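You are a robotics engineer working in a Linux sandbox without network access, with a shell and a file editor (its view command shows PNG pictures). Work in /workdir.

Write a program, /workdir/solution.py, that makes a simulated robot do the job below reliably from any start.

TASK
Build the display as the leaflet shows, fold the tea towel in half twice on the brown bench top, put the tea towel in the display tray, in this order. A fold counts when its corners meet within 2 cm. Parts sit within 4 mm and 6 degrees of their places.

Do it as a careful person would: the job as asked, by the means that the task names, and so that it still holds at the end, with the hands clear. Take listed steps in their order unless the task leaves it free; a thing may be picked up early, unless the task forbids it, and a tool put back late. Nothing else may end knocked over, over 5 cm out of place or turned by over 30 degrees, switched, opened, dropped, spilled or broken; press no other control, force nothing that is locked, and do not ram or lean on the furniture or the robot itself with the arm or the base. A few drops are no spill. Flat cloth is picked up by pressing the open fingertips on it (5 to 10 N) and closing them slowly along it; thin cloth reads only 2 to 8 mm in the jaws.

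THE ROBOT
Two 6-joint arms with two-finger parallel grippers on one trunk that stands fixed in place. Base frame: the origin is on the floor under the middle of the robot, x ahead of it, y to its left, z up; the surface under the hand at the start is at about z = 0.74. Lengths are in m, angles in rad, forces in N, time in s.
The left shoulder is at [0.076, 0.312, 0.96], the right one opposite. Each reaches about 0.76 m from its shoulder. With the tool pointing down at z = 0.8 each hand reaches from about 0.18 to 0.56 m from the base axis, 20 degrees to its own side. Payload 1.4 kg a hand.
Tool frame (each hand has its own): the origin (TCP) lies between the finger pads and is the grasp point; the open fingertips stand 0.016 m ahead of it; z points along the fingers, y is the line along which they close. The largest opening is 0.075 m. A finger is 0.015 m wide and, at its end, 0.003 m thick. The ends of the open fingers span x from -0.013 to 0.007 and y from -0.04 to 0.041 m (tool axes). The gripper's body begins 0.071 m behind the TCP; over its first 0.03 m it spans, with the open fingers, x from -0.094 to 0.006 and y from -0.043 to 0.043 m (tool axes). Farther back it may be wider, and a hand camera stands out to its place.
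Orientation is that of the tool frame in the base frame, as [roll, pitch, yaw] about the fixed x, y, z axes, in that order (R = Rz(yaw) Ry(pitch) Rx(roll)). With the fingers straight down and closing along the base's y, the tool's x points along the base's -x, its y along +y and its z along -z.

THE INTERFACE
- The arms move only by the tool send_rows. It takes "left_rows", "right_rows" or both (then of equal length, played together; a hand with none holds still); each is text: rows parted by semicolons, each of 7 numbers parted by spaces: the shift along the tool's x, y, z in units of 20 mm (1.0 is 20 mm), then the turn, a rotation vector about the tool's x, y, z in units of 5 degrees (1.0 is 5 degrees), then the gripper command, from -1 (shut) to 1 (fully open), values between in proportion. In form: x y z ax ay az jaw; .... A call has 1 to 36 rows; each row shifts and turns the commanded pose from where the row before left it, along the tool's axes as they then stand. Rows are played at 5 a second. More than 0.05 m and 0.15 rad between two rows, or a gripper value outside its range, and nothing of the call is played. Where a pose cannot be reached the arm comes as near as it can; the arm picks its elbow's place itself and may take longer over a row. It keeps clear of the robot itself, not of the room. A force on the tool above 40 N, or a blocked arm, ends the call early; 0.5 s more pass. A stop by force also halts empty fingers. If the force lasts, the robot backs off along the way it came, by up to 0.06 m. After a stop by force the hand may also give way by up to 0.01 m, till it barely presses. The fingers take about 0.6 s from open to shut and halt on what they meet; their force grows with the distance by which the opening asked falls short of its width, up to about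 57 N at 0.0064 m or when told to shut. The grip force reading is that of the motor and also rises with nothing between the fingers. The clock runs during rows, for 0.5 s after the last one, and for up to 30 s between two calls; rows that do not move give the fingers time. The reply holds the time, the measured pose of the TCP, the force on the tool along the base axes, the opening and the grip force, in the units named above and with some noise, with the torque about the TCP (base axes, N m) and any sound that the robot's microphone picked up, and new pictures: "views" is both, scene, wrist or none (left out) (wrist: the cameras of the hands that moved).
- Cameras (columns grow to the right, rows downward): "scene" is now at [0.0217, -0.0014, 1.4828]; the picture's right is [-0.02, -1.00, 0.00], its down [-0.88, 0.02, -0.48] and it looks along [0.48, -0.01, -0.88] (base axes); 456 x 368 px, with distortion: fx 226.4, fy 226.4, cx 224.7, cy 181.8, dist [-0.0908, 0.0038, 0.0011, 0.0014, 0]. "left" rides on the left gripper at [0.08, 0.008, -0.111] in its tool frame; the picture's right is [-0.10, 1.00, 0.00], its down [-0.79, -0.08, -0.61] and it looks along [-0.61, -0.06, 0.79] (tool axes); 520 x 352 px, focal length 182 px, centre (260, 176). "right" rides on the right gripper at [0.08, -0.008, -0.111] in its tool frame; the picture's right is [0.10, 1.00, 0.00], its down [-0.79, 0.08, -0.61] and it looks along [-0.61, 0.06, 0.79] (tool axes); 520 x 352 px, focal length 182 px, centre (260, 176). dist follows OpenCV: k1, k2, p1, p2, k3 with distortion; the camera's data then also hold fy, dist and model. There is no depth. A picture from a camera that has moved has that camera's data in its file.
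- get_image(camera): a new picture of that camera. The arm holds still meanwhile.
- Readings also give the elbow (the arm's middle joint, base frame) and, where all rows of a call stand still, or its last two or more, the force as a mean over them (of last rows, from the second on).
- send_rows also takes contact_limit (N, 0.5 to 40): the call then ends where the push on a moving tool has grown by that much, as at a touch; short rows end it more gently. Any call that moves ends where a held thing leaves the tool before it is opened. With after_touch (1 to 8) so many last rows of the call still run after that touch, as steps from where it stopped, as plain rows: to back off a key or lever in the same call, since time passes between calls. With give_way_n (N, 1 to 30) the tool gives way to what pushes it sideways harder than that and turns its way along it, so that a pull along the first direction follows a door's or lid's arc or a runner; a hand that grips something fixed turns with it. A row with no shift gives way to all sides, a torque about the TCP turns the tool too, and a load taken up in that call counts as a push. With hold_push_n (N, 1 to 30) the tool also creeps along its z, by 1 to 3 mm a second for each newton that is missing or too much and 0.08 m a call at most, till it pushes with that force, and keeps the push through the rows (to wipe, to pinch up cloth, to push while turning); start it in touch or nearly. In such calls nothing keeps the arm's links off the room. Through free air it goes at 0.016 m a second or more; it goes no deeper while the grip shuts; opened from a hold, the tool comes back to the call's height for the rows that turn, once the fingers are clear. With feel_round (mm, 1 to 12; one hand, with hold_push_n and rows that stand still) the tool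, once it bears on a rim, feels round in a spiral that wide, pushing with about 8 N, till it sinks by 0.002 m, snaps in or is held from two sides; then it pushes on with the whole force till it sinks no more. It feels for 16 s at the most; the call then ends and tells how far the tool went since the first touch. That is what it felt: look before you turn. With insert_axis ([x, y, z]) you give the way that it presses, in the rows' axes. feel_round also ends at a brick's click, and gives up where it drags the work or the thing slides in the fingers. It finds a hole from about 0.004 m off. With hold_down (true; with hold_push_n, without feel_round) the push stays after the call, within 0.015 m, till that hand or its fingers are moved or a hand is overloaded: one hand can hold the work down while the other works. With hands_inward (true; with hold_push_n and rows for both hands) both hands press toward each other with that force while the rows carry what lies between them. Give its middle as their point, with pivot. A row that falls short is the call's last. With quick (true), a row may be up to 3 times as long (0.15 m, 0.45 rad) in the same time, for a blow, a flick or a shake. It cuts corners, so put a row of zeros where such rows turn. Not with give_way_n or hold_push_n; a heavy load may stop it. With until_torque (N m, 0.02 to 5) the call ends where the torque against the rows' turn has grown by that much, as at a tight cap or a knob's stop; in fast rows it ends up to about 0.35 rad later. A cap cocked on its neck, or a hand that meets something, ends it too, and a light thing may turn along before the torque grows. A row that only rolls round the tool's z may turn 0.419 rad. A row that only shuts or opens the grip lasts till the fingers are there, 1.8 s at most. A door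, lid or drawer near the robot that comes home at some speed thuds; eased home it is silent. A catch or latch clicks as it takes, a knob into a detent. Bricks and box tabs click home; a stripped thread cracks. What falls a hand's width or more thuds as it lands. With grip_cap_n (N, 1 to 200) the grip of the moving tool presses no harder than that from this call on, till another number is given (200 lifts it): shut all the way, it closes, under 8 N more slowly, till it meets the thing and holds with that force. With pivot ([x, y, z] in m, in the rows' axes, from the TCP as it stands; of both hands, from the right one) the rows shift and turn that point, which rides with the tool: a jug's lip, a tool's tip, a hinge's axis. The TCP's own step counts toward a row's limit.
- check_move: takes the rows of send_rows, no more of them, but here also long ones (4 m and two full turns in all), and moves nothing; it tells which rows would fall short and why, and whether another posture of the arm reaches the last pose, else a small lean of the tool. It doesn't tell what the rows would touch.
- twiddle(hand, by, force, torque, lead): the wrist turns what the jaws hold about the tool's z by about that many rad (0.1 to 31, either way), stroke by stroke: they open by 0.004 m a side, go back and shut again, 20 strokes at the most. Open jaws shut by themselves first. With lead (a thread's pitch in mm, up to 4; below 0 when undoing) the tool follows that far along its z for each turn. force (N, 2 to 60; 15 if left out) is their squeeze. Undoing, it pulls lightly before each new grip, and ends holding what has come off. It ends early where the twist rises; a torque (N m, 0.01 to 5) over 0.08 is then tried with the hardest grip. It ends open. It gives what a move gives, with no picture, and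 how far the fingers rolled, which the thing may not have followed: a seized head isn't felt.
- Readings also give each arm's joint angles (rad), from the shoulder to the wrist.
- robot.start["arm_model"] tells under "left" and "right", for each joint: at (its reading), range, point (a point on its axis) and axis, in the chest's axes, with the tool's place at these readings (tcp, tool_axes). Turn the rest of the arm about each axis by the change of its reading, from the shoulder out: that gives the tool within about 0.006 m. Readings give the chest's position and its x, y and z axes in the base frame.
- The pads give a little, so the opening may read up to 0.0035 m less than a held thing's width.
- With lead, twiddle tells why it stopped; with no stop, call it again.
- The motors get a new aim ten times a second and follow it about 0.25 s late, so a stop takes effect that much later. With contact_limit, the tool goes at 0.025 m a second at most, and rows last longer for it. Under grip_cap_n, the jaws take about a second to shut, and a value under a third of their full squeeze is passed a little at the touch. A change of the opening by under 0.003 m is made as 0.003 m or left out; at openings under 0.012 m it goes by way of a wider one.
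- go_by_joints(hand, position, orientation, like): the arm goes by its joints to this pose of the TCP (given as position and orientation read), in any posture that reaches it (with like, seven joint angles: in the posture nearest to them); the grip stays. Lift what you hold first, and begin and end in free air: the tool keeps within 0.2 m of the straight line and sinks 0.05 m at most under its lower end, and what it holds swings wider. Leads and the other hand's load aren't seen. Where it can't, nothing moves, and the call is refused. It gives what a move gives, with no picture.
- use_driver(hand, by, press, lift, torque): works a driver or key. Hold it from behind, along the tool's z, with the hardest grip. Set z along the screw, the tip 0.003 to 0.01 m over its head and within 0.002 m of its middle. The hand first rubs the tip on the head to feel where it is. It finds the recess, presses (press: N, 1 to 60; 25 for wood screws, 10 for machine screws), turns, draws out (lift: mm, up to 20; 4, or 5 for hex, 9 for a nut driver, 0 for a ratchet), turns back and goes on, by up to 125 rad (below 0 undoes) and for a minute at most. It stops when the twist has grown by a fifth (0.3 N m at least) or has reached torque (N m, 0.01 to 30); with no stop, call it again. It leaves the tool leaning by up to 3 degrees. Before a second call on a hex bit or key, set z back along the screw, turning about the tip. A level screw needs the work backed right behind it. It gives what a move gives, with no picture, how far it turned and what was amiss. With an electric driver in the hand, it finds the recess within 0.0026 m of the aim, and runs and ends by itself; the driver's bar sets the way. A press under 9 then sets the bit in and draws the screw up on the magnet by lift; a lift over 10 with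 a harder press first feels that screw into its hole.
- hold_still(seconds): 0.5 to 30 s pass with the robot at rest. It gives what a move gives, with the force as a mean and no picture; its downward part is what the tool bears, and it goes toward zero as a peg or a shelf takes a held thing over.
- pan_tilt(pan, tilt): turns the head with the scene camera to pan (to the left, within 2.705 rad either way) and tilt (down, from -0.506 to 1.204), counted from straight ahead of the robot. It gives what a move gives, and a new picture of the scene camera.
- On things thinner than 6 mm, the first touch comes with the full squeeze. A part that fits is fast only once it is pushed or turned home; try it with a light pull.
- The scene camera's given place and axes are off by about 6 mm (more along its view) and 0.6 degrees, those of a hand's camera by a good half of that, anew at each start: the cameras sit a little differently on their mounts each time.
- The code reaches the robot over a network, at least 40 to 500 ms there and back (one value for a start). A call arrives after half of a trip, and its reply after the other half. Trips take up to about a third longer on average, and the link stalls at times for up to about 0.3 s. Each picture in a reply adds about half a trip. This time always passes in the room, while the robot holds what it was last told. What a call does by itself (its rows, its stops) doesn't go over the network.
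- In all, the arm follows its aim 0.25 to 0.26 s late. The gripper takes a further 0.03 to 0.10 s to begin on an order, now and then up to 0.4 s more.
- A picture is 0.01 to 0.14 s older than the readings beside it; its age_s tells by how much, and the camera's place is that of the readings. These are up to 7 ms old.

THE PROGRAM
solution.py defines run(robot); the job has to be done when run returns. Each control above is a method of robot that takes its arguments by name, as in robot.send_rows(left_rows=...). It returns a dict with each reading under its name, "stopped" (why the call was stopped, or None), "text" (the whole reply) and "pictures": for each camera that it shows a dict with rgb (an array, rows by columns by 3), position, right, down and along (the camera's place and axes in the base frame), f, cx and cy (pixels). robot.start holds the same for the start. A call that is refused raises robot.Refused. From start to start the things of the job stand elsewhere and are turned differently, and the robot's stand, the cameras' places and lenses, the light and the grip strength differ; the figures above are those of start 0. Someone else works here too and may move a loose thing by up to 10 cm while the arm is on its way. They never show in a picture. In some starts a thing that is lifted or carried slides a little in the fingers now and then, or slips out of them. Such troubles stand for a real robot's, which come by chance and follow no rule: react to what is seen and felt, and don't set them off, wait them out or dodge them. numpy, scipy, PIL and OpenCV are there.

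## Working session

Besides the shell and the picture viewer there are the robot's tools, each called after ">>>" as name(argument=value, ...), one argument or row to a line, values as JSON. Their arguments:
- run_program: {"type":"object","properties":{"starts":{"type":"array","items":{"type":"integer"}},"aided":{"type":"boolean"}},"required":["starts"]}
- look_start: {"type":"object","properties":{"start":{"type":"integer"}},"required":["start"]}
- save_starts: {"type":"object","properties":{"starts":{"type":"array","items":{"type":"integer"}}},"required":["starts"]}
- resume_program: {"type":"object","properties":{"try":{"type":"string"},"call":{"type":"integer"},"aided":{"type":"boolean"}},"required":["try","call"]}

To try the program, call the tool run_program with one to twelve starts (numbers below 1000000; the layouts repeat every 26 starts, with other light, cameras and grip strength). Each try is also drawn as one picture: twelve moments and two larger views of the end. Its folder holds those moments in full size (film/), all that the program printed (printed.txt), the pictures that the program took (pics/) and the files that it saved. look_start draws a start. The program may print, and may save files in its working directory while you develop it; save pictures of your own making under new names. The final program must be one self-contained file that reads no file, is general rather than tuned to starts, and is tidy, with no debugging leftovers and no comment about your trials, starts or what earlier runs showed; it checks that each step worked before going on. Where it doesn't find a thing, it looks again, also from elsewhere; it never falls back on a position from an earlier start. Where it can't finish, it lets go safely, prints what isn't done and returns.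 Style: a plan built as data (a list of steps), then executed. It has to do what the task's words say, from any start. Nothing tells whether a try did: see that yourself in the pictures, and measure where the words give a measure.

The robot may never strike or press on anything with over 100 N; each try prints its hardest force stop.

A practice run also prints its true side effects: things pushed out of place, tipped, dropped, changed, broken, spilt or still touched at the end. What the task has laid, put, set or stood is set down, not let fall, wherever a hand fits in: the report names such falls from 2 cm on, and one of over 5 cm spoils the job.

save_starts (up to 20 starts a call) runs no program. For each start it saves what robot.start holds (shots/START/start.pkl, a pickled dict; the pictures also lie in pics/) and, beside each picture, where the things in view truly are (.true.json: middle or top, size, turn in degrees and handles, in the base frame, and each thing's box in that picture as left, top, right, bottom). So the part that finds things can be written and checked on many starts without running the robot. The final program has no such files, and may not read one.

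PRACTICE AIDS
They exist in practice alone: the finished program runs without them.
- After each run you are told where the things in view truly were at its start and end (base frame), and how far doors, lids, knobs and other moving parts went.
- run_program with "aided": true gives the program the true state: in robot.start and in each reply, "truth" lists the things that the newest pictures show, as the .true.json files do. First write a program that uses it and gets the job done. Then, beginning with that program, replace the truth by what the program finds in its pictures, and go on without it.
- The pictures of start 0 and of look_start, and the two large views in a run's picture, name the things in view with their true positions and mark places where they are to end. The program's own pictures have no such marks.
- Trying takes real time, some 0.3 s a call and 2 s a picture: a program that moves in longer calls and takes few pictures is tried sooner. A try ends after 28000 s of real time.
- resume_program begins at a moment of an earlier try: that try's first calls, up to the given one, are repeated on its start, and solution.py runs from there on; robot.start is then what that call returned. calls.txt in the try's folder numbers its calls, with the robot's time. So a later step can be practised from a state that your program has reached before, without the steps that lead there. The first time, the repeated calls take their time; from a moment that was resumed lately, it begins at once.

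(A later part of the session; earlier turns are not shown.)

```bash
cd /workdir && cat src/o_towel.py && cat src/z_main.py
```

```text
TIPS = np.array([0, 0, 0.017])
PAR = dict(opening=0.06, force=8.0, lean=0.6, sweep=0.05, rows=12, inset=0.018, off=0.004, drag=5.0, apart=0.13, pull=0.002, carry=0.05)
TILTS = (0, -0.2, 0.2, -0.4, 0.4, 0.55, 0.68)


def touch_pose(along, heading, tilt):
    """A tool pose with the fingertips on the y axis of a frame on the bench."""
    return pose([0, along, 0.001 + 0.005 * abs(np.sin(tilt))], tool_axes(heading, tilt)) @ pose(-TIPS)


def footprint(T, size, height=0.01):
    return [(box(*size, 0, height), T)]


class Lay:
    """Lifting the towel by a crease and laying it down behind that; a crease's frame has its y along it."""

    def __init__(self, towel, turn, goal, doubling=True):
        self.towel, self.turn, self.goal = towel, pose(R=rz(turn)), goal
        across, self.width = np.abs(self.turn[:2, :2] @ towel.size)
        self.opening = PAR["opening"] if doubling else PAR["carry"]
        self.off = 0.0 if doubling else across / 2 - self.opening / 2 - PAR["off"]
        self.depth = across / 2 + self.off
        self.lean, self.sweep, self.clear = (PAR["lean"], PAR["sweep"], 0.02) if doubling else (0.0, 0.015, 0.045)

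    @property
    def crease(self):
        return self.towel.T @ self.turn @ pose([self.off, 0, 0])

    @property
    def ground(self):
        """The part of the bench that the cloth passes over as it is laid."""
        return footprint(self.goal @ pose([-(self.depth + self.sweep - 0.02) / 2, 0, 0]), (self.depth + self.sweep, self.width), 0.15)

    def legs(self):
        length, lean, start = self.depth - self.opening / 2, ry(0.6), self.crease
        stops = [(start, 0.008), (shifted(start, UP * 0.03), 0.014), (start @ pose(UP * (length + self.clear), lean), 0.02),
                 (self.goal @ pose([-length - self.sweep, 0, length + self.clear], lean), 0.012),
                 (self.goal @ pose([-length - self.sweep, 0, length + 0.01], lean), 0.012),
                 (self.goal @ pose([0.025 - length, 0, length - 0.015], lean), 0.012),
                 (self.goal @ pose([0, 0, 0.004 + 0.02 * self.lean], ry(self.lean)), 0)]
        return [line(A, B, stride, 0.08) for (A, stride), (B, _) in zip(stops, stops[1:])]

    def frames(self):
        return [self.crease] + [S for leg in self.legs() for S in leg[::-5][::-1]]


class Folder(Builder):
    """Folds the towel by lifting it along its middle and laying it down to one side."""

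    def view_towel(self):
        for side in SIDE:
            self.park(side)
        if not self.world.find_towel(self.world.picture("scene")):
            raise Trouble("the towel is not to be seen")

    def touches(self, frames, apart, headings, width):
        """How both hands best follow these frames with their fingertips so far to each side on y: a rating and their poses."""
        way, choices = np.sign(frames[0][1, 1] + frames[-1][1, 1]), []
        tall = [s for thing in self.world.things if thing is not self.world.tray for s in thing.solids] + BEAM
        for side, s in SIDE.items():
            arm, rated = self.arm[side], []
            for G, tilt in [(touch_pose(-s * way * apart, s * way * heading, tilt), tilt) for heading in headings for tilt in TILTS]:
                poses = [shifted(frames[0] @ G, UP * 0.05), drawn_back(frames[-1] @ G, 0.05)] + [S @ G for S in frames]
                if all(arm.ease(T) > 0.08 * self.care for T in poses):
                    rated.append((min(0.3, *map(arm.ease, poses)) - 0.3 * abs(tilt), G, poses))
            choices.append(rated)

        @cache
        def clear(k, j):
            side, poses = list(SIDE)[k], choices[k][j][2]
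            return all(self.fits(side, T, tall, 0.02, 0, width=width)
                       and self.fits(side, T, self.world.tray.solids + BENCH, 0.004, 0, width=width / 3) for T in poses)

        for (i, left), (j, right) in sorted(product(*map(enumerate, choices)), key=lambda pair: -pair[0][1][0] - pair[1][1][0]):
            arms = ([arm.solids(arm.solve(T), width) for arm, T in zip(self.arm.values(), pair)] for pair in zip(left[2], right[2]))
            if all(clearance(*pair) > 0.012 + 0.012 * self.care for pair in arms) and clear(0, i) and clear(1, j):
                return left[0] + right[0], {"left": left[1], "right": right[1]}
        return None

    def best_of(self, options, what):
        """The first of the options, in order of cost, for which a way is found."""
        options = sorted(options, key=lambda option: option[0])
        for self.care in (1.0, 0.4):
            for _, plan, *arguments in options:
                found = plan(*arguments)
                if found:
                    return (*arguments, found)
        raise Trouble(f"no way to {what}")

    def others(self, *left_out):
        return [s for thing in self.world.things if thing not in left_out for s in thing.solids]

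    def plan_lay(self, lay):
        if lay.off or clearance(lay.ground, self.others()) > 0.02 * self.care:
            found = self.touches(lay.frames(), lay.width / 2 - PAR["inset"], [np.pi / 2], lay.opening)
            return found and found[1]

    def come_down(self, frame, touches, width):
        """Brings the fingertips to just over the towel, placed by what their cameras see. Returns their poses on it."""
        world, poses = self.world, {}
        self.rig.set_jaws({side: width for side in SIDE})
        for side, G in touches.items():
            self.go(side, shifted(frame() @ G, UP * 0.05))
        for side, G in touches.items():
            world.trace_towel(world.picture(side))
            poses[side] = frame() @ G
        above = {side: shifted(T, UP * 0.01) for side, T in poses.items()}
        self.rig.follow({side: line(self.arm[side].tool, T, 0.012) for side, T in above.items()})
        self.rig.settle(above, 0.0012, 3)
        self.rig.follow({side: [shifted(T, UP * z) for z in (0.006, 0.003)] for side, T in poses.items()}, free=False)
        return poses

    def bear_down(self, paths, force):
        self.rig.track({side: [self.arm[side].pressing(T, apply(T, TIPS), -UP * force * min(1, (k + 1) / 3))
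                               for k, T in enumerate(poses)] for side, poses in paths.items()}, free=False)

    def lift_off(self):
        self.rig.follow({side: line(arm.tool, drawn_back(arm.tool, 0.05), 0.01) for side, arm in self.arm.items()}, free=False)

    def pinch(self, poses, opening):
        """Presses the open fingertips on the towel and shuts them slowly."""
        for _ in range(5):
            self.bear_down({side: [T] * 3 for side, T in poses.items()}, PAR["force"])
            self.note("down")
            if self.rig.set_jaws({side: 0.0 for side in SIDE}, 1 + int(max(arm.width for arm in self.arm.values()) / 0.005)):
                break
            for arm in self.arm.values():
                arm.jaw, arm.aim_known = jaw_for(arm.width - 0.002), True
        self.note("shut")
        if min(arm.width for arm in self.arm.values()) < 0.001:
            self.rig.set_jaws({side: opening for side in SIDE}, 6)
            self.lift_off()
            raise Trouble("the fingers have not caught the towel")

    def lay(self, lay, touches):
        poses = self.come_down(lambda: lay.crease, touches, lay.opening)
        grips = {side: shifted(inv(lay.crease) @ T, Y_AXIS * PAR["pull"] * np.sign(touches[side][1, 3])) for side, T in poses.items()}
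        self.pinch(poses, lay.opening)
        for k, leg in enumerate(lay.legs()):
            self.rig.follow({side: [S @ G for S in leg] for side, G in grips.items()}, free=False)
            self.note(k)
        self.rig.set_jaws({side: 0.024 if lay.lean else lay.opening for side in SIDE}, 4)
        self.lift_off()
        self.note("off")

    def note(self, tag):
        pass

    def fold(self, y):
        """Doubles the towel across the side that points more nearly away from the robot, and lays it about y."""
        self.view_towel()
        towel, near = self.world.towel, max(0.27, self.world.front + 0.03)
        turn = max(np.arange(4) * np.pi / 2, key=lambda turn: -(towel.T[:3, :3] @ rz(turn))[0, 0])
        options = [(dx + 2 * abs(dy) + 0.1 * abs(yaw), self.plan_lay, Lay(towel, turn, pose([near + dx, y + dy, BENCH_Z], rz(np.pi + yaw))))
                   for dx in (0, 0.03, 0.06, 0.1) for dy in (0, -0.04, 0.04, -0.08, 0.08) for yaw in (0, -0.25, 0.25)]
        self.lay(*self.best_of(options, "fold the towel"))

    def plan_turn(self, goal):
        towel = self.world.towel
        frames = [towel.T] + line(towel.T, goal, 0.05, 0.25)
        if all(clearance(footprint(T, towel.size), self.others()) > 0.015 * self.care for T in frames[1:]):
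            found = self.touches(frames, PAR["apart"], np.radians([0, 45, 90, 135, 180, -135, -90, -45]), 0.0)
            return found and found[1]

    def turn_towel(self):
        """Slides the doubled towel round under the fingertips, so that both hands can reach its middle."""
        self.view_towel()
        towel, front = self.world.towel, self.world.front
        options = []
        for yaw, x, y in product(np.radians([-90, -72, 72, 90]), max(0.33, front + 0.15) + np.arange(5) * 0.025, (-0.08, 0, 0.08, 0.16)):
            goal = pose([x, y, BENCH_Z], rz(yaw))
            overhang = max(0, front - Outline(goal, towel.size).corners[:, 0].min())
            options.append((3 * overhang + gap(towel.T, goal) @ np.array([1, 0.1]) + max(0, y * yaw) + 2 * max(0, x - 0.44),
                            self.plan_turn, goal))
        goal, touches = self.best_of(options, "turn the towel")
        poses = self.come_down(lambda: towel.T, touches, 0.0)
        frames = [towel.T] * 3 + line(towel.T, goal, 0.012, 0.07) + [goal]
        self.bear_down({side: [S @ inv(towel.T) @ T for S in frames] for side, T in poses.items()}, PAR["drag"])
        self.note("turned")
        self.lift_off()

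    def stow_lay(self, towel, tray):
        turn = max(np.arange(4) * np.pi / 2, key=lambda turn: -(towel.T[:3, :3] @ rz(turn))[0, 0])
        return Lay(towel, turn, tray @ pose([0, -0.105, 0.005], rz(-np.pi / 2)), False)

    def plan_stow(self, T):
        tray, towel = self.world.tray, self.world.towel
        before, tray.local = tray.local, T
        display = [s for thing in self.world.things if tray in (thing, thing.parent) for s in thing.solids]
        standing = [s for thing in (self.world.leaflet, self.world.block) for s in thing.solids]
        found = clearance(display, standing + footprint(towel.T, towel.size)) > 0.012 and self.plan_lay(self.stow_lay(towel, T))
        tray.local = before
        return found

    def fetch_tray(self):
        """Brings the tray beside the folded towel, with the display on its far side."""
        self.view_towel()
        edge, near = self.world.towel.corners[:, 1].min(), max(0.36, self.world.front + 0.15)
        options = [(abs(dx - 0.02) + 2 * abs(dy - 0.015) + 0.1 * abs(yaw), self.plan_stow,
                    pose([near + dx, edge - 0.135 - dy, BENCH_Z], rz(yaw - np.pi / 2)))
                   for dx, dy, yaw in product((0, 0.02, 0.04, 0.06), (0, 0.015, 0.04), (-0.3, -0.15, 0, 0.15, 0.3))]
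        self.move_tray(self.best_of(options, "set the tray beside the towel")[0])

    def stow_towel(self):
        self.view_towel()
        self.locate(self.world.tray)
        self.lay(*self.best_of([(0, self.plan_lay, self.stow_lay(self.world.towel, self.world.tray.T))], "lay the towel in the tray"))

    def waiting_place(self):
        return pose([max(0.36, self.world.front + 0.18), self.world.towel.corners[:, 1].min() - 0.27, BENCH_Z], rz(-np.pi / 2))


def make_plan(job):
    world = job.world
    tray, sign = world.tray, world.sign
    holes = [Socket(tray, (x, RAIL_Y, RAIL_Z), POST_DEPTH) for x in (HOLE_X, -HOLE_X)]
    return [
        ("calibrate the hand cameras", job.calibrate_cameras),
        ("find the things", job.survey),
        ("calibrate the left arm", job.calibrate_arm, "left"),
        ("calibrate the right arm", job.calibrate_arm, "right"),
        ("set the tray up for building", lambda: job.move_tray(job.building_place())),
        ("fit the label", job.fit, world.label, Socket(tray, (0, RAIL_Y, RAIL_Z), LABEL_DEPTH)),
        ("fit the first post", job.fit, world.posts[0], holes[0]),
        ("fit the second post", job.fit, world.posts[1], holes[1]),
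        ("fit the sign", job.fit, sign, Socket(tray, (0, RAIL_Y, RAIL_Z - POST_DEPTH + 0.11), SIGN_DEPTH)),
        ("fit the hoop", job.fit, world.hoop, Socket(sign, (0, 0, 0.05), HOOP_DEPTH)),
        ("slide the tray aside", lambda: job.move_tray(job.waiting_place())),
        ("fold the towel once", lambda: job.fold(world.towel.middle[1])),
        ("turn the towel", job.turn_towel),
        ("fold the towel again", job.fold, 0.14),
        ("fetch the tray", job.fetch_tray),
        ("lay the towel in the tray", job.stow_towel),
    ]


Job = Folder


def carry_out(job, entry):
    name, action, *arguments = entry
    action(*arguments)
    return True
```

```bash
cd /workdir && cat src/a_kin.py src/c_solid.py src/d_view.py src/h_rig.py
```

```text
import time
from functools import cache
from itertools import islice, product

import cv2
import numpy as np
from scipy import ndimage
from scipy.spatial import ConvexHull
from scipy.spatial.transform import Rotation

UP = np.array([0.0, 0.0, 1.0])
SIDE = {"left": -1.0, "right": 1.0}
Q_LOW = np.array([-2.583, -1.535, 0.035, -1.535, 0.035, -2.059])
Q_HIGH = np.array([3.019, 2.059, 3.054, 1.535, 3.106, 2.059])
TOOL_AT_ZERO = np.array([[0.0, 0, 1], [0, 1, 0], [-1, 0, 0]])
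WRIST_TO_TCP = np.array([0.044, 0.0, 0.1663])
UPPER, FORE, FORE_BEND, WRIST = 0.264, 0.25224, 0.24017, 0.074


def unit(v):
    v = np.asarray(v, float)
    return v / np.linalg.norm(v)


def rot(v):
    return cv2.Rodrigues(np.asarray(v, float))[0]


def rotvec(R):
    return Rotation.from_matrix(R).as_rotvec()


def rx(a):
    c, s = np.cos(a), np.sin(a)
    return np.array([[1, 0, 0], [0, c, -s], [0, s, c]])


def ry(a):
    c, s = np.cos(a), np.sin(a)
    return np.array([[c, 0, s], [0, 1, 0], [-s, 0, c]])


def rz(a):
    c, s = np.cos(a), np.sin(a)
    return np.array([[c, -s, 0], [s, c, 0], [0, 0, 1]])


def pose(p=(0, 0, 0), R=None):
    T = np.eye(4)
    T[:3, 3] = p
    if R is not None:
        T[:3, :3] = R
    return T


def inv(T):
    return pose(-T[:3, :3].T @ T[:3, 3], T[:3, :3].T)


def apply(T, pts):
    return np.asarray(pts, float) @ T[:3, :3].T + T[:3, 3]


def shifted(T, d):
    return pose(T[:3, 3] + d, T[:3, :3])


def wrap(a):
    return (a + np.pi) % (2 * np.pi) - np.pi


def tool_axes(heading, tilt=0.0):
    """Fingers down, the camera looking along `heading`; `tilt` swings the fingers that way."""
    return rz(heading) @ ry(np.pi / 2 - tilt) @ TOOL_AT_ZERO


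def arm_base(side):
    return np.array([0.06, -0.3 * SIDE[side], 0.96])


def links(side, q):
    """Shoulder, elbow, wrist joint, wrist centre and the tool's pose for six joint angles."""
    s = SIDE[side]
    A = rz(s * q[0])
    shoulder = arm_base(side) + A[:, 0] * 0.02
    elbow = shoulder + A @ np.array([np.sin(q[1]), 0, np.cos(q[1])]) * UPPER
    a = q[1] + q[2] - FORE_BEND
    joint = elbow + A @ np.array([np.sin(a), 0, np.cos(a)]) * FORE
    B = A @ ry(q[1] + q[2] + q[3] - np.pi / 2)
    centre = joint + B[:, 0] * WRIST
    R = B @ rz(-s * (q[4] - np.pi / 2)) @ rx(s * q[5]) @ TOOL_AT_ZERO
    return shoulder, elbow, joint, centre, pose(centre + R @ WRIST_TO_TCP, R)


def fk(side, q):
    return links(side, q)[4]


def ik(side, T):
    """Elbow-up joint angles for a tool pose, or None where the arm is too short."""
    s = SIDE[side]
    R = T[:3, :3]
    w = T[:3, 3] - R @ WRIST_TO_TCP - arm_base(side)
    azimuth = np.arctan2(w[1], w[0])
    M = rz(-azimuth) @ R @ TOOL_AT_ZERO.T
    pitch = np.arctan2(-M[2, 0], M[0, 0])
    yaw = np.arcsin(np.clip(M[1, 0], -1, 1))
    roll = np.arctan2(-M[1, 2], M[1, 1])
    r = np.hypot(w[0], w[1]) - 0.02 - WRIST * np.cos(pitch)
    z = w[2] + WRIST * np.sin(pitch)
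    c = (r * r + z * z - UPPER ** 2 - FORE ** 2) / (2 * UPPER * FORE)
    if abs(c) > 1:
        return None
    bend = np.arccos(c)
    q1 = np.arctan2(r, z) - np.arctan2(FORE * np.sin(bend), UPPER + FORE * np.cos(bend))
    q2 = bend + FORE_BEND
    return np.array([s * azimuth, q1, q2, pitch + np.pi / 2 - q1 - q2, np.pi / 2 - s * yaw, s * roll])


def blend(A, B, t):
    R = rot(rotvec(B[:3, :3] @ A[:3, :3].T) * t) @ A[:3, :3]
    return pose(A[:3, 3] + (B[:3, 3] - A[:3, 3]) * t, R)


def gap(A, B):
    """Distance and angle between two poses."""
    return np.linalg.norm(A[:3, 3] - B[:3, 3]), np.linalg.norm(rotvec(A[:3, :3].T @ B[:3, :3]))


def line(A, B, stride=0.025, turn=0.1):
    d, a = gap(A, B)
    n = max(1, int(np.ceil(max(d / stride, a / turn))))
    return [blend(A, B, (k + 1) / n) for k in range(n)]


def heading_of(v):
    return np.arctan2(v[1], v[0])


class Solid:
    """A convex body, given by its corners."""

    def __init__(self, corners):
        self.corners = np.asarray(corners, float)
        hull = ConvexHull(self.corners)
        self.planes = np.unique(hull.equations.round(6) + 0.0, axis=0)
        self.edges = [self.corners[np.delete(face, k)] for i, face in enumerate(hull.simplices)
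                      for k, j in enumerate(hull.neighbors[i])
                      if j > i and hull.equations[i, :3] @ hull.equations[j, :3] < 0.999]
        self.skin = np.vstack([np.linspace(a, b, 2 + min(30, int(np.linalg.norm(b - a) / 0.008))) for a, b in self.edges])
        self.middle = (self.corners.min(0) + self.corners.max(0)) / 2
        self.radius = np.linalg.norm(self.corners - self.middle, axis=1).max()

    def distance(self, P):
        return (P @ self.planes[:, :3].T + self.planes[:, 3]).max(-1)

    def hides(self, eye, P, grow):
        """Which points lie in or behind this body, grown a little, as seen from the eye."""
        start = self.planes[:, :3] @ eye + self.planes[:, 3] - grow
        slope = (P - eye) @ self.planes[:, :3].T
        cut = -start / np.where(np.abs(slope) < 1e-12, 1e-12, slope)
        enter = np.where(slope < 0, cut, 0).max(1)
        leave = np.where(slope >= 0, cut, 1).min(1)
        return np.maximum(enter, 0) < np.minimum(leave, 1)


def slabs(*layers):
    """The hull of rectangles, each given as (x0, x1, y0, y1, z)."""
    return Solid([[x, y, z] for x0, x1, y0, y1, z in layers for x in (x0, x1) for y in (y0, y1)])


def box(x, y, z0, z1):
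    return slabs((-x / 2, x / 2, -y / 2, y / 2, z0), (-x / 2, x / 2, -y / 2, y / 2, z1))


def frame_along(a, b):
    """A pose at a whose z axis points to b."""
    z = unit(np.subtract(b, a))
    x = unit(np.cross([0, 1, 0] if abs(z[1]) < 0.9 else [1, 0, 0], z))
    return pose(a, np.column_stack([x, np.cross(z, x), z]))


def rod(a, b, radius, sides=8):
    angles = (np.arange(sides) + 0.5) * 2 * np.pi / sides
    ring = radius * np.c_[np.cos(angles), np.sin(angles), 0 * angles]
    return Solid(apply(frame_along(a, b), np.r_[ring, ring + UP * np.linalg.norm(np.subtract(b, a))]))


def placed(solids, T):
    return [(solid, T) for solid in solids]


def clearance(first, second, enough=0.03):
    """The least distance between two lists of placed solids, counted up to `enough`."""
    if not first or not second:
        return enough
    A, B = ([(apply(T, s.middle), s.radius) for s, T in group] for group in (first, second))
    apart = np.linalg.norm(np.array([c for c, _ in A])[:, None] - np.array([c for c, _ in B]), axis=2)
    apart -= np.array([r for _, r in A])[:, None] + np.array([r for _, r in B])
    least = enough
    for i, j in zip(*np.nonzero(apart < enough)):
        (a, Ta), (b, Tb) = first[i], second[j]
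        D = inv(Tb) @ Ta
        if b.distance(apply(D, a.middle)) - a.radius < least:
            least = min(least, b.distance(apply(D, a.skin)).min(), a.distance(apply(inv(D), b.skin)).min())
    return least


FINGER = [slabs((-0.005, 0.005, 0, 0.003, 0.016), (-0.052, 0.005, 0, 0.014, -0.034), (-0.052, 0.005, 0, 0.022, -0.066)),
          slabs((-0.052, -0.040, 0, 0.014, -0.034), (-0.094, -0.040, 0, 0.024, -0.052), (-0.094, 0.005, 0, 0.024, -0.069))]
FINGERS = {1: FINGER, -1: [Solid(s.corners * [1, -1, 1]) for s in FINGER]}
PALM = [slabs((-0.092, 0.002, -0.042, 0.042, -0.061), (-0.088, -0.004, -0.042, 0.042, -0.088)),
        slabs((-0.095, -0.060, -0.016, 0.016, -0.090), (-0.095, -0.060, -0.016, 0.016, -0.112)),
        rod([-0.044, 0, -0.088], [-0.044, 0, -0.200], 0.032, 10)]
LENS = {side: [rod([0.075, -0.008 * s, -0.105], [0.093, -0.008 * s, -0.128], 0.017, 6),
               rod([-0.02, 0, -0.125], [0.085, -0.008 * s, -0.118], 0.005, 4)] for side, s in SIDE.items()}
UPPER_ARM = rod([0, 0, -0.03], [0, 0, UPPER + 0.03], 0.05, 6)
FOREARM = rod([0, 0, -0.03], [0, 0, FORE + 0.03], 0.045, 6)
WRIST_MOTOR = slabs((-WRIST - 0.03, 0.032, -0.036, 0.036, 0.028), (-0.035, 0.032, -0.032, 0.032, 0.098))


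def fingers(T, width):
    return [(s, T @ pose([0, sign * width / 2, 0])) for sign in FINGERS for s in FINGERS[sign]]


def hand_solids(side, T, width):
    return fingers(T, width) + placed(PALM + LENS[side], T)


def link_solids(side, q):
    shoulder, elbow, joint, centre, _ = links(side, q)
    wrist = pose(centre, rz(SIDE[side] * q[0]) @ ry(q[1] + q[2] + q[3] - np.pi / 2))
    return [(WRIST_MOTOR, wrist), (FOREARM, frame_along(elbow, joint)), (UPPER_ARM, frame_along(shoulder, elbow))]


# Colours against the bench's own, as means and widths of blueness, pinkness and log brightness.
COLOURS = {
    "bench": ((0.02, 0.0, 0.03), (0.09, 0.04, 0.22)),
    "pine": ((-0.04, -0.17, 0.42), (0.10, 0.06, 0.22)),
    "khaki": ((0.27, -0.10, 0.35), (0.08, 0.04, 0.25)),
    "cream": ((0.50, -0.03, 0.65), (0.11, 0.05, 0.28)),
    "green": ((0.60, -0.16, -0.28), (0.12, 0.06, 0.35)),
    "dark wood": ((-0.13, 0.0, -0.67), (0.13, 0.07, 0.2)),
    "pink": ((0.05, 0.85, -0.15), (0.2, 0.3, 0.35)),
    "blue": ((0.95, 0.10, 0.35), (0.22, 0.08, 0.3)),
    "grey": ((0.52, 0.02, -0.6), (0.12, 0.05, 0.35)),
}


def sample(image, uv):
    """Bilinear samples of an image at an array of pixels."""
    flat = np.asarray(uv, np.float32).reshape(-1, 2)
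    grid = np.r_[flat, np.zeros((512 - len(flat) % 512, 2), np.float32)].reshape(-1, 512, 2)
    out = cv2.remap(image, grid, None, cv2.INTER_LINEAR, borderMode=cv2.BORDER_REPLICATE)
    return out.reshape((-1,) + image.shape[2:])[:len(flat)].reshape(uv.shape[:-1] + image.shape[2:])


def stated_pose(picture):
    axes = np.array([picture["right"], picture["down"], picture["along"]], float).T
    return pose(picture["position"], Rotation.from_matrix(axes).as_matrix())


class View:
    """A picture with the lens that took it and the frame of its camera."""

    def __init__(self, picture, camera):
        self.rgb = np.asarray(picture["rgb"], np.float32)
        self.height, self.width = self.rgb.shape[:2]
        self.camera = camera
        self.f = np.array([picture["f"], picture.get("fy", picture["f"])], float)
        self.centre = np.array([picture["cx"], picture["cy"]], float) - 0.5
        self.dist = np.asarray(picture.get("dist", np.zeros(5)), float)
        self.slopes, self.tints, self.shades = {}, {}, None

    @property
    def T(self):
        return self.camera.T

    def pixels(self, P):
        """Pixels of points given in the camera's frame."""
        xy = np.where(P[..., 2:] > 0.01, P[..., :2] / np.maximum(P[..., 2:], 0.01), 9.0)
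        if self.dist.any():
            k1, k2, p1, p2, k3 = self.dist
            x, y = xy[..., 0], xy[..., 1]
            r2 = np.minimum(x * x + y * y, 3.0)
            k = 1 + r2 * (k1 + r2 * (k2 + r2 * k3))
            xy = np.stack([x * k + 2 * p1 * x * y + p2 * (r2 + 2 * x * x),
                           y * k + p1 * (r2 + 2 * y * y) + 2 * p2 * x * y], -1)
        return xy * self.f + self.centre

    def project(self, P):
        return self.pixels(apply(inv(self.T), P))

    def on_level(self, uv, z):
        """Where the rays through these pixels meet a level plane."""
        K = np.array([[self.f[0], 0, self.centre[0]], [0, self.f[1], self.centre[1]], [0, 0, 1]])
        xy = cv2.undistortPoints(np.asarray(uv, float).reshape(-1, 1, 2), K, self.dist).reshape(-1, 2)
        T = self.T
        d = np.c_[xy, np.ones(len(xy))] @ T[:3, :3].T
        return T[:3, 3] + d * ((z - T[2, 3]) / np.minimum(d[:, 2], -1e-3))[:, None]

    def shows(self, uv, border=3):
        return ((uv > border) & (uv < np.array([self.width, self.height]) - 1 - border)).all(-1)

    def across(self, P, tangents):
        """Pixels of edge points in the camera's frame, and the edges' normals in the picture."""
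        uv = self.pixels(P)
        t = self.pixels(P + tangents * 1e-3) - uv
        t /= np.linalg.norm(t, axis=-1, keepdims=True) + 1e-9
        return uv, np.stack([-t[..., 1], t[..., 0]], -1)

    def contrast(self, uv, normals, blur):
        """How fast the colour changes along and across the normals, per pixel."""
        if blur not in self.slopes:
            smooth = cv2.GaussianBlur(self.rgb, (0, 0), blur)
            self.slopes[blur] = [cv2.Sobel(smooth, cv2.CV_32F, dx, 1 - dx, ksize=1) / 2 for dx in (1, 0)]
        gx, gy = (sample(g, uv) for g in self.slopes[blur])
        nx, ny = normals[..., :1], normals[..., 1:]
        return np.linalg.norm(gx * nx + gy * ny, axis=-1), np.linalg.norm(gx * ny - gy * nx, axis=-1)

    def tones(self):
        """Blueness, pinkness and log brightness of each pixel against the bench's."""
        if self.shades is None:
            r, g, b = np.moveaxis(np.log(cv2.GaussianBlur(self.rgb, (0, 0), 0.7) + 4), -1, 0)
            tones = np.dstack([b - r, r + b - 2 * g, g])
            uv = self.project(lattice((0.2, 0.9), (-0.7, 0.7), (BENCH_Z, BENCH_Z), (70, 140, 1)))
            seen = sample(tones, uv[self.shows(uv)])
            wood = np.array([-0.73, -0.01, 4.55], np.float32)
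            for width in (0.09, 0.06):
                brown = (np.abs(seen - wood) < (0.22, width, 0.7)).all(1)
                if brown.sum() > 40:
                    wood = np.median(seen[brown], 0)
            self.shades = tones - wood
        return self.shades

    def tint(self, colour):
        """For each pixel, how likely it has this colour rather than another."""
        if not self.tints:
            odds = {name: (1 + (((self.tones() - np.float32(mean)) / np.float32(width)) ** 2).sum(-1) / 8) ** -5.5
                    for name, (mean, width) in COLOURS.items()}
            total = sum(odds.values()) + 0.004
            self.tints = {name: value / total for name, value in odds.items()}
        return self.tints[colour]


OPENING = 0.075
DEAD_BAND = np.radians([[-0.53, -1.45, -0.9, -0.9, -0.7, -0.7], [0.5, 1.2, 0.6, 0.7, 0.6, 0.65]])
BACKLASH = np.radians([0.16, 0, 0, 0, 0, 0])
STIFFNESS = np.array([80.0, 80, 80, 15, 10, 10])
SLACK = spread(1.5, 0.35)


class Trouble(Exception):
    """A step did not work out."""


def jaw_for(width):
    return float(np.clip(2 * width / OPENING - 1, -1, 1))


def motor_pose(reply, side):
    return pose(reply[side + "_position"], Rotation.from_euler("xyz", reply[side + "_orientation"]).as_matrix())


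def joint_readings(reply, side):
    """The six joint angles, taken from the tool's pose where that gives them more finely."""
    q = np.delete(np.array(reply[side + "_joint angles"], float), 2)
    finer = ik(side, motor_pose(reply, side))
    return finer if finer is not None and np.abs(finer - q).max() < 0.004 else q


class Arm:
    """One arm: what its motors report, the aim that it was last given, and its calibrated frames."""

    def __init__(self, side, belief, start):
        self.side, self.belief = side, belief
        self.joints = Joints(belief, side, joint_readings(start, side))
        self.hand = Frame(belief, self.joints, pose(), SLACK)
        mount = inv(motor_pose(start, side)) @ stated_pose(start["pictures"][side])
        self.camera = Frame(belief, self.hand, mount, spread(3.0, 0.4))
        self.aim, self.aim_known, self.jaw, self.holding = self.q, True, 1.0, 0.0
        self.band, self.way, self.turned = DEAD_BAND.copy(), np.zeros(6), self.q
        self.read(start)

    @property
    def q(self):
        return self.joints.q

    @property
    def tool(self):
        return self.hand.T

    def read(self, reply):
        """Takes new readings; the farther the arm has gone, the less is known of its slack."""
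        motors = joint_readings(reply, self.side)
        q = self.turned = np.clip(self.turned, motors - BACKLASH, motors + BACKLASH)
        gone = np.linalg.norm(q - self.q)
        if gone > 0.003:
            keep = np.exp(-gone / 0.7)
            self.hand.local = blend(pose(), self.hand.local, keep)
            self.belief.forget(self.hand, SLACK * (1.02 - keep ** 2), keep)
        self.joints.q = q
        self.width = reply[self.side + "_gripper_width"]
        self.force = np.array(reply[self.side + "_contact_force"])

    def solve(self, T):
        """The motor readings at which the tool truly stands at T, or None."""
        q = ik(self.side, inv(self.joints.parent.T) @ T @ inv(self.hand.local))
        return None if q is None else q - self.joints.local

    def need(self, T):
        q = self.solve(T)
        if q is None:
            raise Trouble(f"the {self.side} arm cannot reach {T[:3, 3].round(3)}")
        return q

    def pressing(self, T, point, force):
        """The joint angles to aim at, so that the tool, held up at T by a touch at a point, presses with this force."""
        q, local = self.need(T), apply(inv(T), point)
        levers = np.array([apply(self.tool_at(q + turn), local) - apply(self.tool_at(q), local) for turn in np.eye(6) * 1e-5])
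        return q + levers @ force / 1e-5 / STIFFNESS

    def ease(self, T):
        """How far (rad) the arm stays from its limits and from full stretch with the tool at T."""
        q = self.solve(T)
        if q is None:
            return -1.0
        return min((q - Q_LOW).min(), (Q_HIGH - q).min(), 0.5 * (q[2] - FORE_BEND - 0.15))

    def comfort(self, T):
        """Rates a pose: higher away from the limits and with a straighter wrist."""
        ease = self.ease(T)
        return ease if ease < 0 else min(ease, 0.35) - 0.05 * np.abs(self.solve(T)[4:] - (np.pi / 2, 0)).sum()

    def tool_at(self, q):
        return self.joints.parent.T @ fk(self.side, q + self.joints.local) @ self.hand.local

    def solids(self, q, width):
        """The hand's and the links' solids at these joint angles; the upper arm comes last."""
        base = self.joints.parent.T
        return (hand_solids(self.side, self.tool_at(q), width)
                + [(s, base @ T) for s, T in link_solids(self.side, q + self.joints.local)])

    def aims_for(self, qs):
        """Aims that lead each joint by its friction band, so that the arm itself follows qs."""
        aims, here, self.way = [], self.q, np.zeros(6)
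        idle = np.radians(0.12)
        lead = np.clip(self.aim - self.q, self.band[0] + idle, self.band[1] - idle)
        for q in qs:
            going = np.abs(q - here) > np.radians(0.07)
            way = np.where(going, np.sign(q - here), self.way)
            self.way, self.turned = way, np.where(way != self.way, here, self.turned)
            here = np.where(going, q, here)
            aims.append(here + np.where(self.way == 0, lead, np.where(self.way > 0, self.band[1], self.band[0])))
        return aims

    def learn(self):
        """After a move through free air, the lead of each joint that was to move shows its band's edge."""
        for edge, way in enumerate((-1, 1)):
            change = np.where(self.way == way, self.aim - self.q - self.band[edge], 0)
            self.band[edge] += change
            self.band[1 - edge] += 0.4 * change
        self.band = np.clip(self.band, DEAD_BAND - np.radians(0.9), DEAD_BAND + np.radians(0.9))


class Rig:
    """Both arms and the calls that move them."""

    def __init__(self, robot, belief):
        self.robot = robot
        self.arm = {side: Arm(side, belief, robot.start) for side in SIDE}
        self.stopped, self.text = None, ""

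    def take(self, reply):
        for arm in self.arm.values():
            arm.read(reply)
        self.stopped, self.text = reply["stopped"], reply["text"]
        return reply

    def rows_for(self, aims, jaws):
        """Joint aims and jaw commands, cut into steps that the robot accepts."""
        count = max(len(a) for a in aims.values())
        tracks, rows = {}, {side: [] for side in aims}
        for side, a in aims.items():
            arm = self.arm[side]
            j = list(jaws.get(side, [arm.jaw]))
            tracks[side] = [np.r_[arm.aim, arm.jaw]] + [np.r_[a[min(k, len(a) - 1)], j[min(k, len(j) - 1)]]
                                                        for k in range(count)]
        for k in range(count):
            gaps = [gap(fk(side, t[k]), fk(side, t[k + 1])) for side, t in tracks.items()]
            parts = 1 + int(max(max(d / 0.042, a / 0.13) for d, a in gaps))
            for side, t in tracks.items():
                rows[side] += list(np.linspace(t[k], t[k + 1], parts + 1)[1:])
        return rows

    def play(self, aims, jaws=None, **options):
        """Sends joint aims, one list per arm. Returns whether all of them were played."""
        rows = self.rows_for(aims, jaws or {})
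        for first in range(0, len(rows[next(iter(rows))]), 36):
            text = {}
            for side in rows:
                poses = [fk(side, self.arm[side].aim)] + [fk(side, row) for row in rows[side][first:first + 36]]
                lines = []
                for A, B, row in zip(poses, poses[1:], rows[side][first:]):
                    D = inv(A) @ B
                    numbers = [*(D[:3, 3] / 0.02), *(rotvec(D[:3, :3]) / np.radians(5)), np.clip(row[6], -1, 1)]
                    lines.append(" ".join(f"{v:.5f}" for v in numbers))
                text[side + "_rows"] = "; ".join(lines)
            self.take(self.robot.send_rows(**text, **options))
            for side in rows:
                arm, last = self.arm[side], rows[side][first:first + 36][-1]
                arm.aim, arm.jaw = last[:6], last[6]
                if self.stopped or "hold_push_n" in options:
                    arm.aim, arm.aim_known = arm.q, False
            if self.stopped:
                return False
        return True

    def resync(self, side):
        """Gives the arm its own place as its aim, after a call that left the aim unknown."""
        arm = self.arm[side]
        q, M = arm.q, fk(side, arm.q)
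        angles = Rotation.from_matrix(M[:3, :3]).as_euler("xyz")
        self.take(self.robot.go_by_joints(hand=side, position=M[:3, 3].tolist(), orientation=angles.tolist(),
                                          like=np.insert(q, 2, 0.0).tolist()))
        arm.aim, arm.aim_known, arm.band = q, True, DEAD_BAND.copy()

    def track(self, paths, jaws=None, free=True, **options):
        """Moves the arms through lists of joint angles; `free` says that they touch nothing."""
        aims = {side: self.arm[side].aims_for(qs) for side, qs in paths.items()}
        done = self.play({side: a + a[-1:] for side, a in aims.items()}, jaws, **options)
        if done and free:
            for side in paths:
                self.arm[side].learn()
        return done

    def follow(self, paths, **options):
        """Moves the tools through lists of poses."""
        return self.track({side: [self.arm[side].need(T) for T in poses] for side, poses in paths.items()}, **options)

    def move(self, side, T, stride=0.02, turn=0.1, **options):
        return self.follow({side: line(self.arm[side].tool, T, stride, turn)}, **options)

    def settle(self, goals, within=0.001, tries=4):
        """Corrects small misses of the tools in free air."""
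        for _ in range(tries):
            off = {side: [T] for side, T in goals.items() if np.dot(gap(self.arm[side].tool, T), (1, 0.06)) > within}
            if not off:
                return
            self.follow(off)

    def set_jaws(self, widths, rows=1, rest=3, **options):
        jaws = {s: np.linspace(self.arm[s].jaw, jaw_for(w), rows + 1)[1:] for s, w in widths.items()}
        return self.play({s: [self.arm[s].aim] * (rows + rest) for s in widths}, jaws, **options)
```

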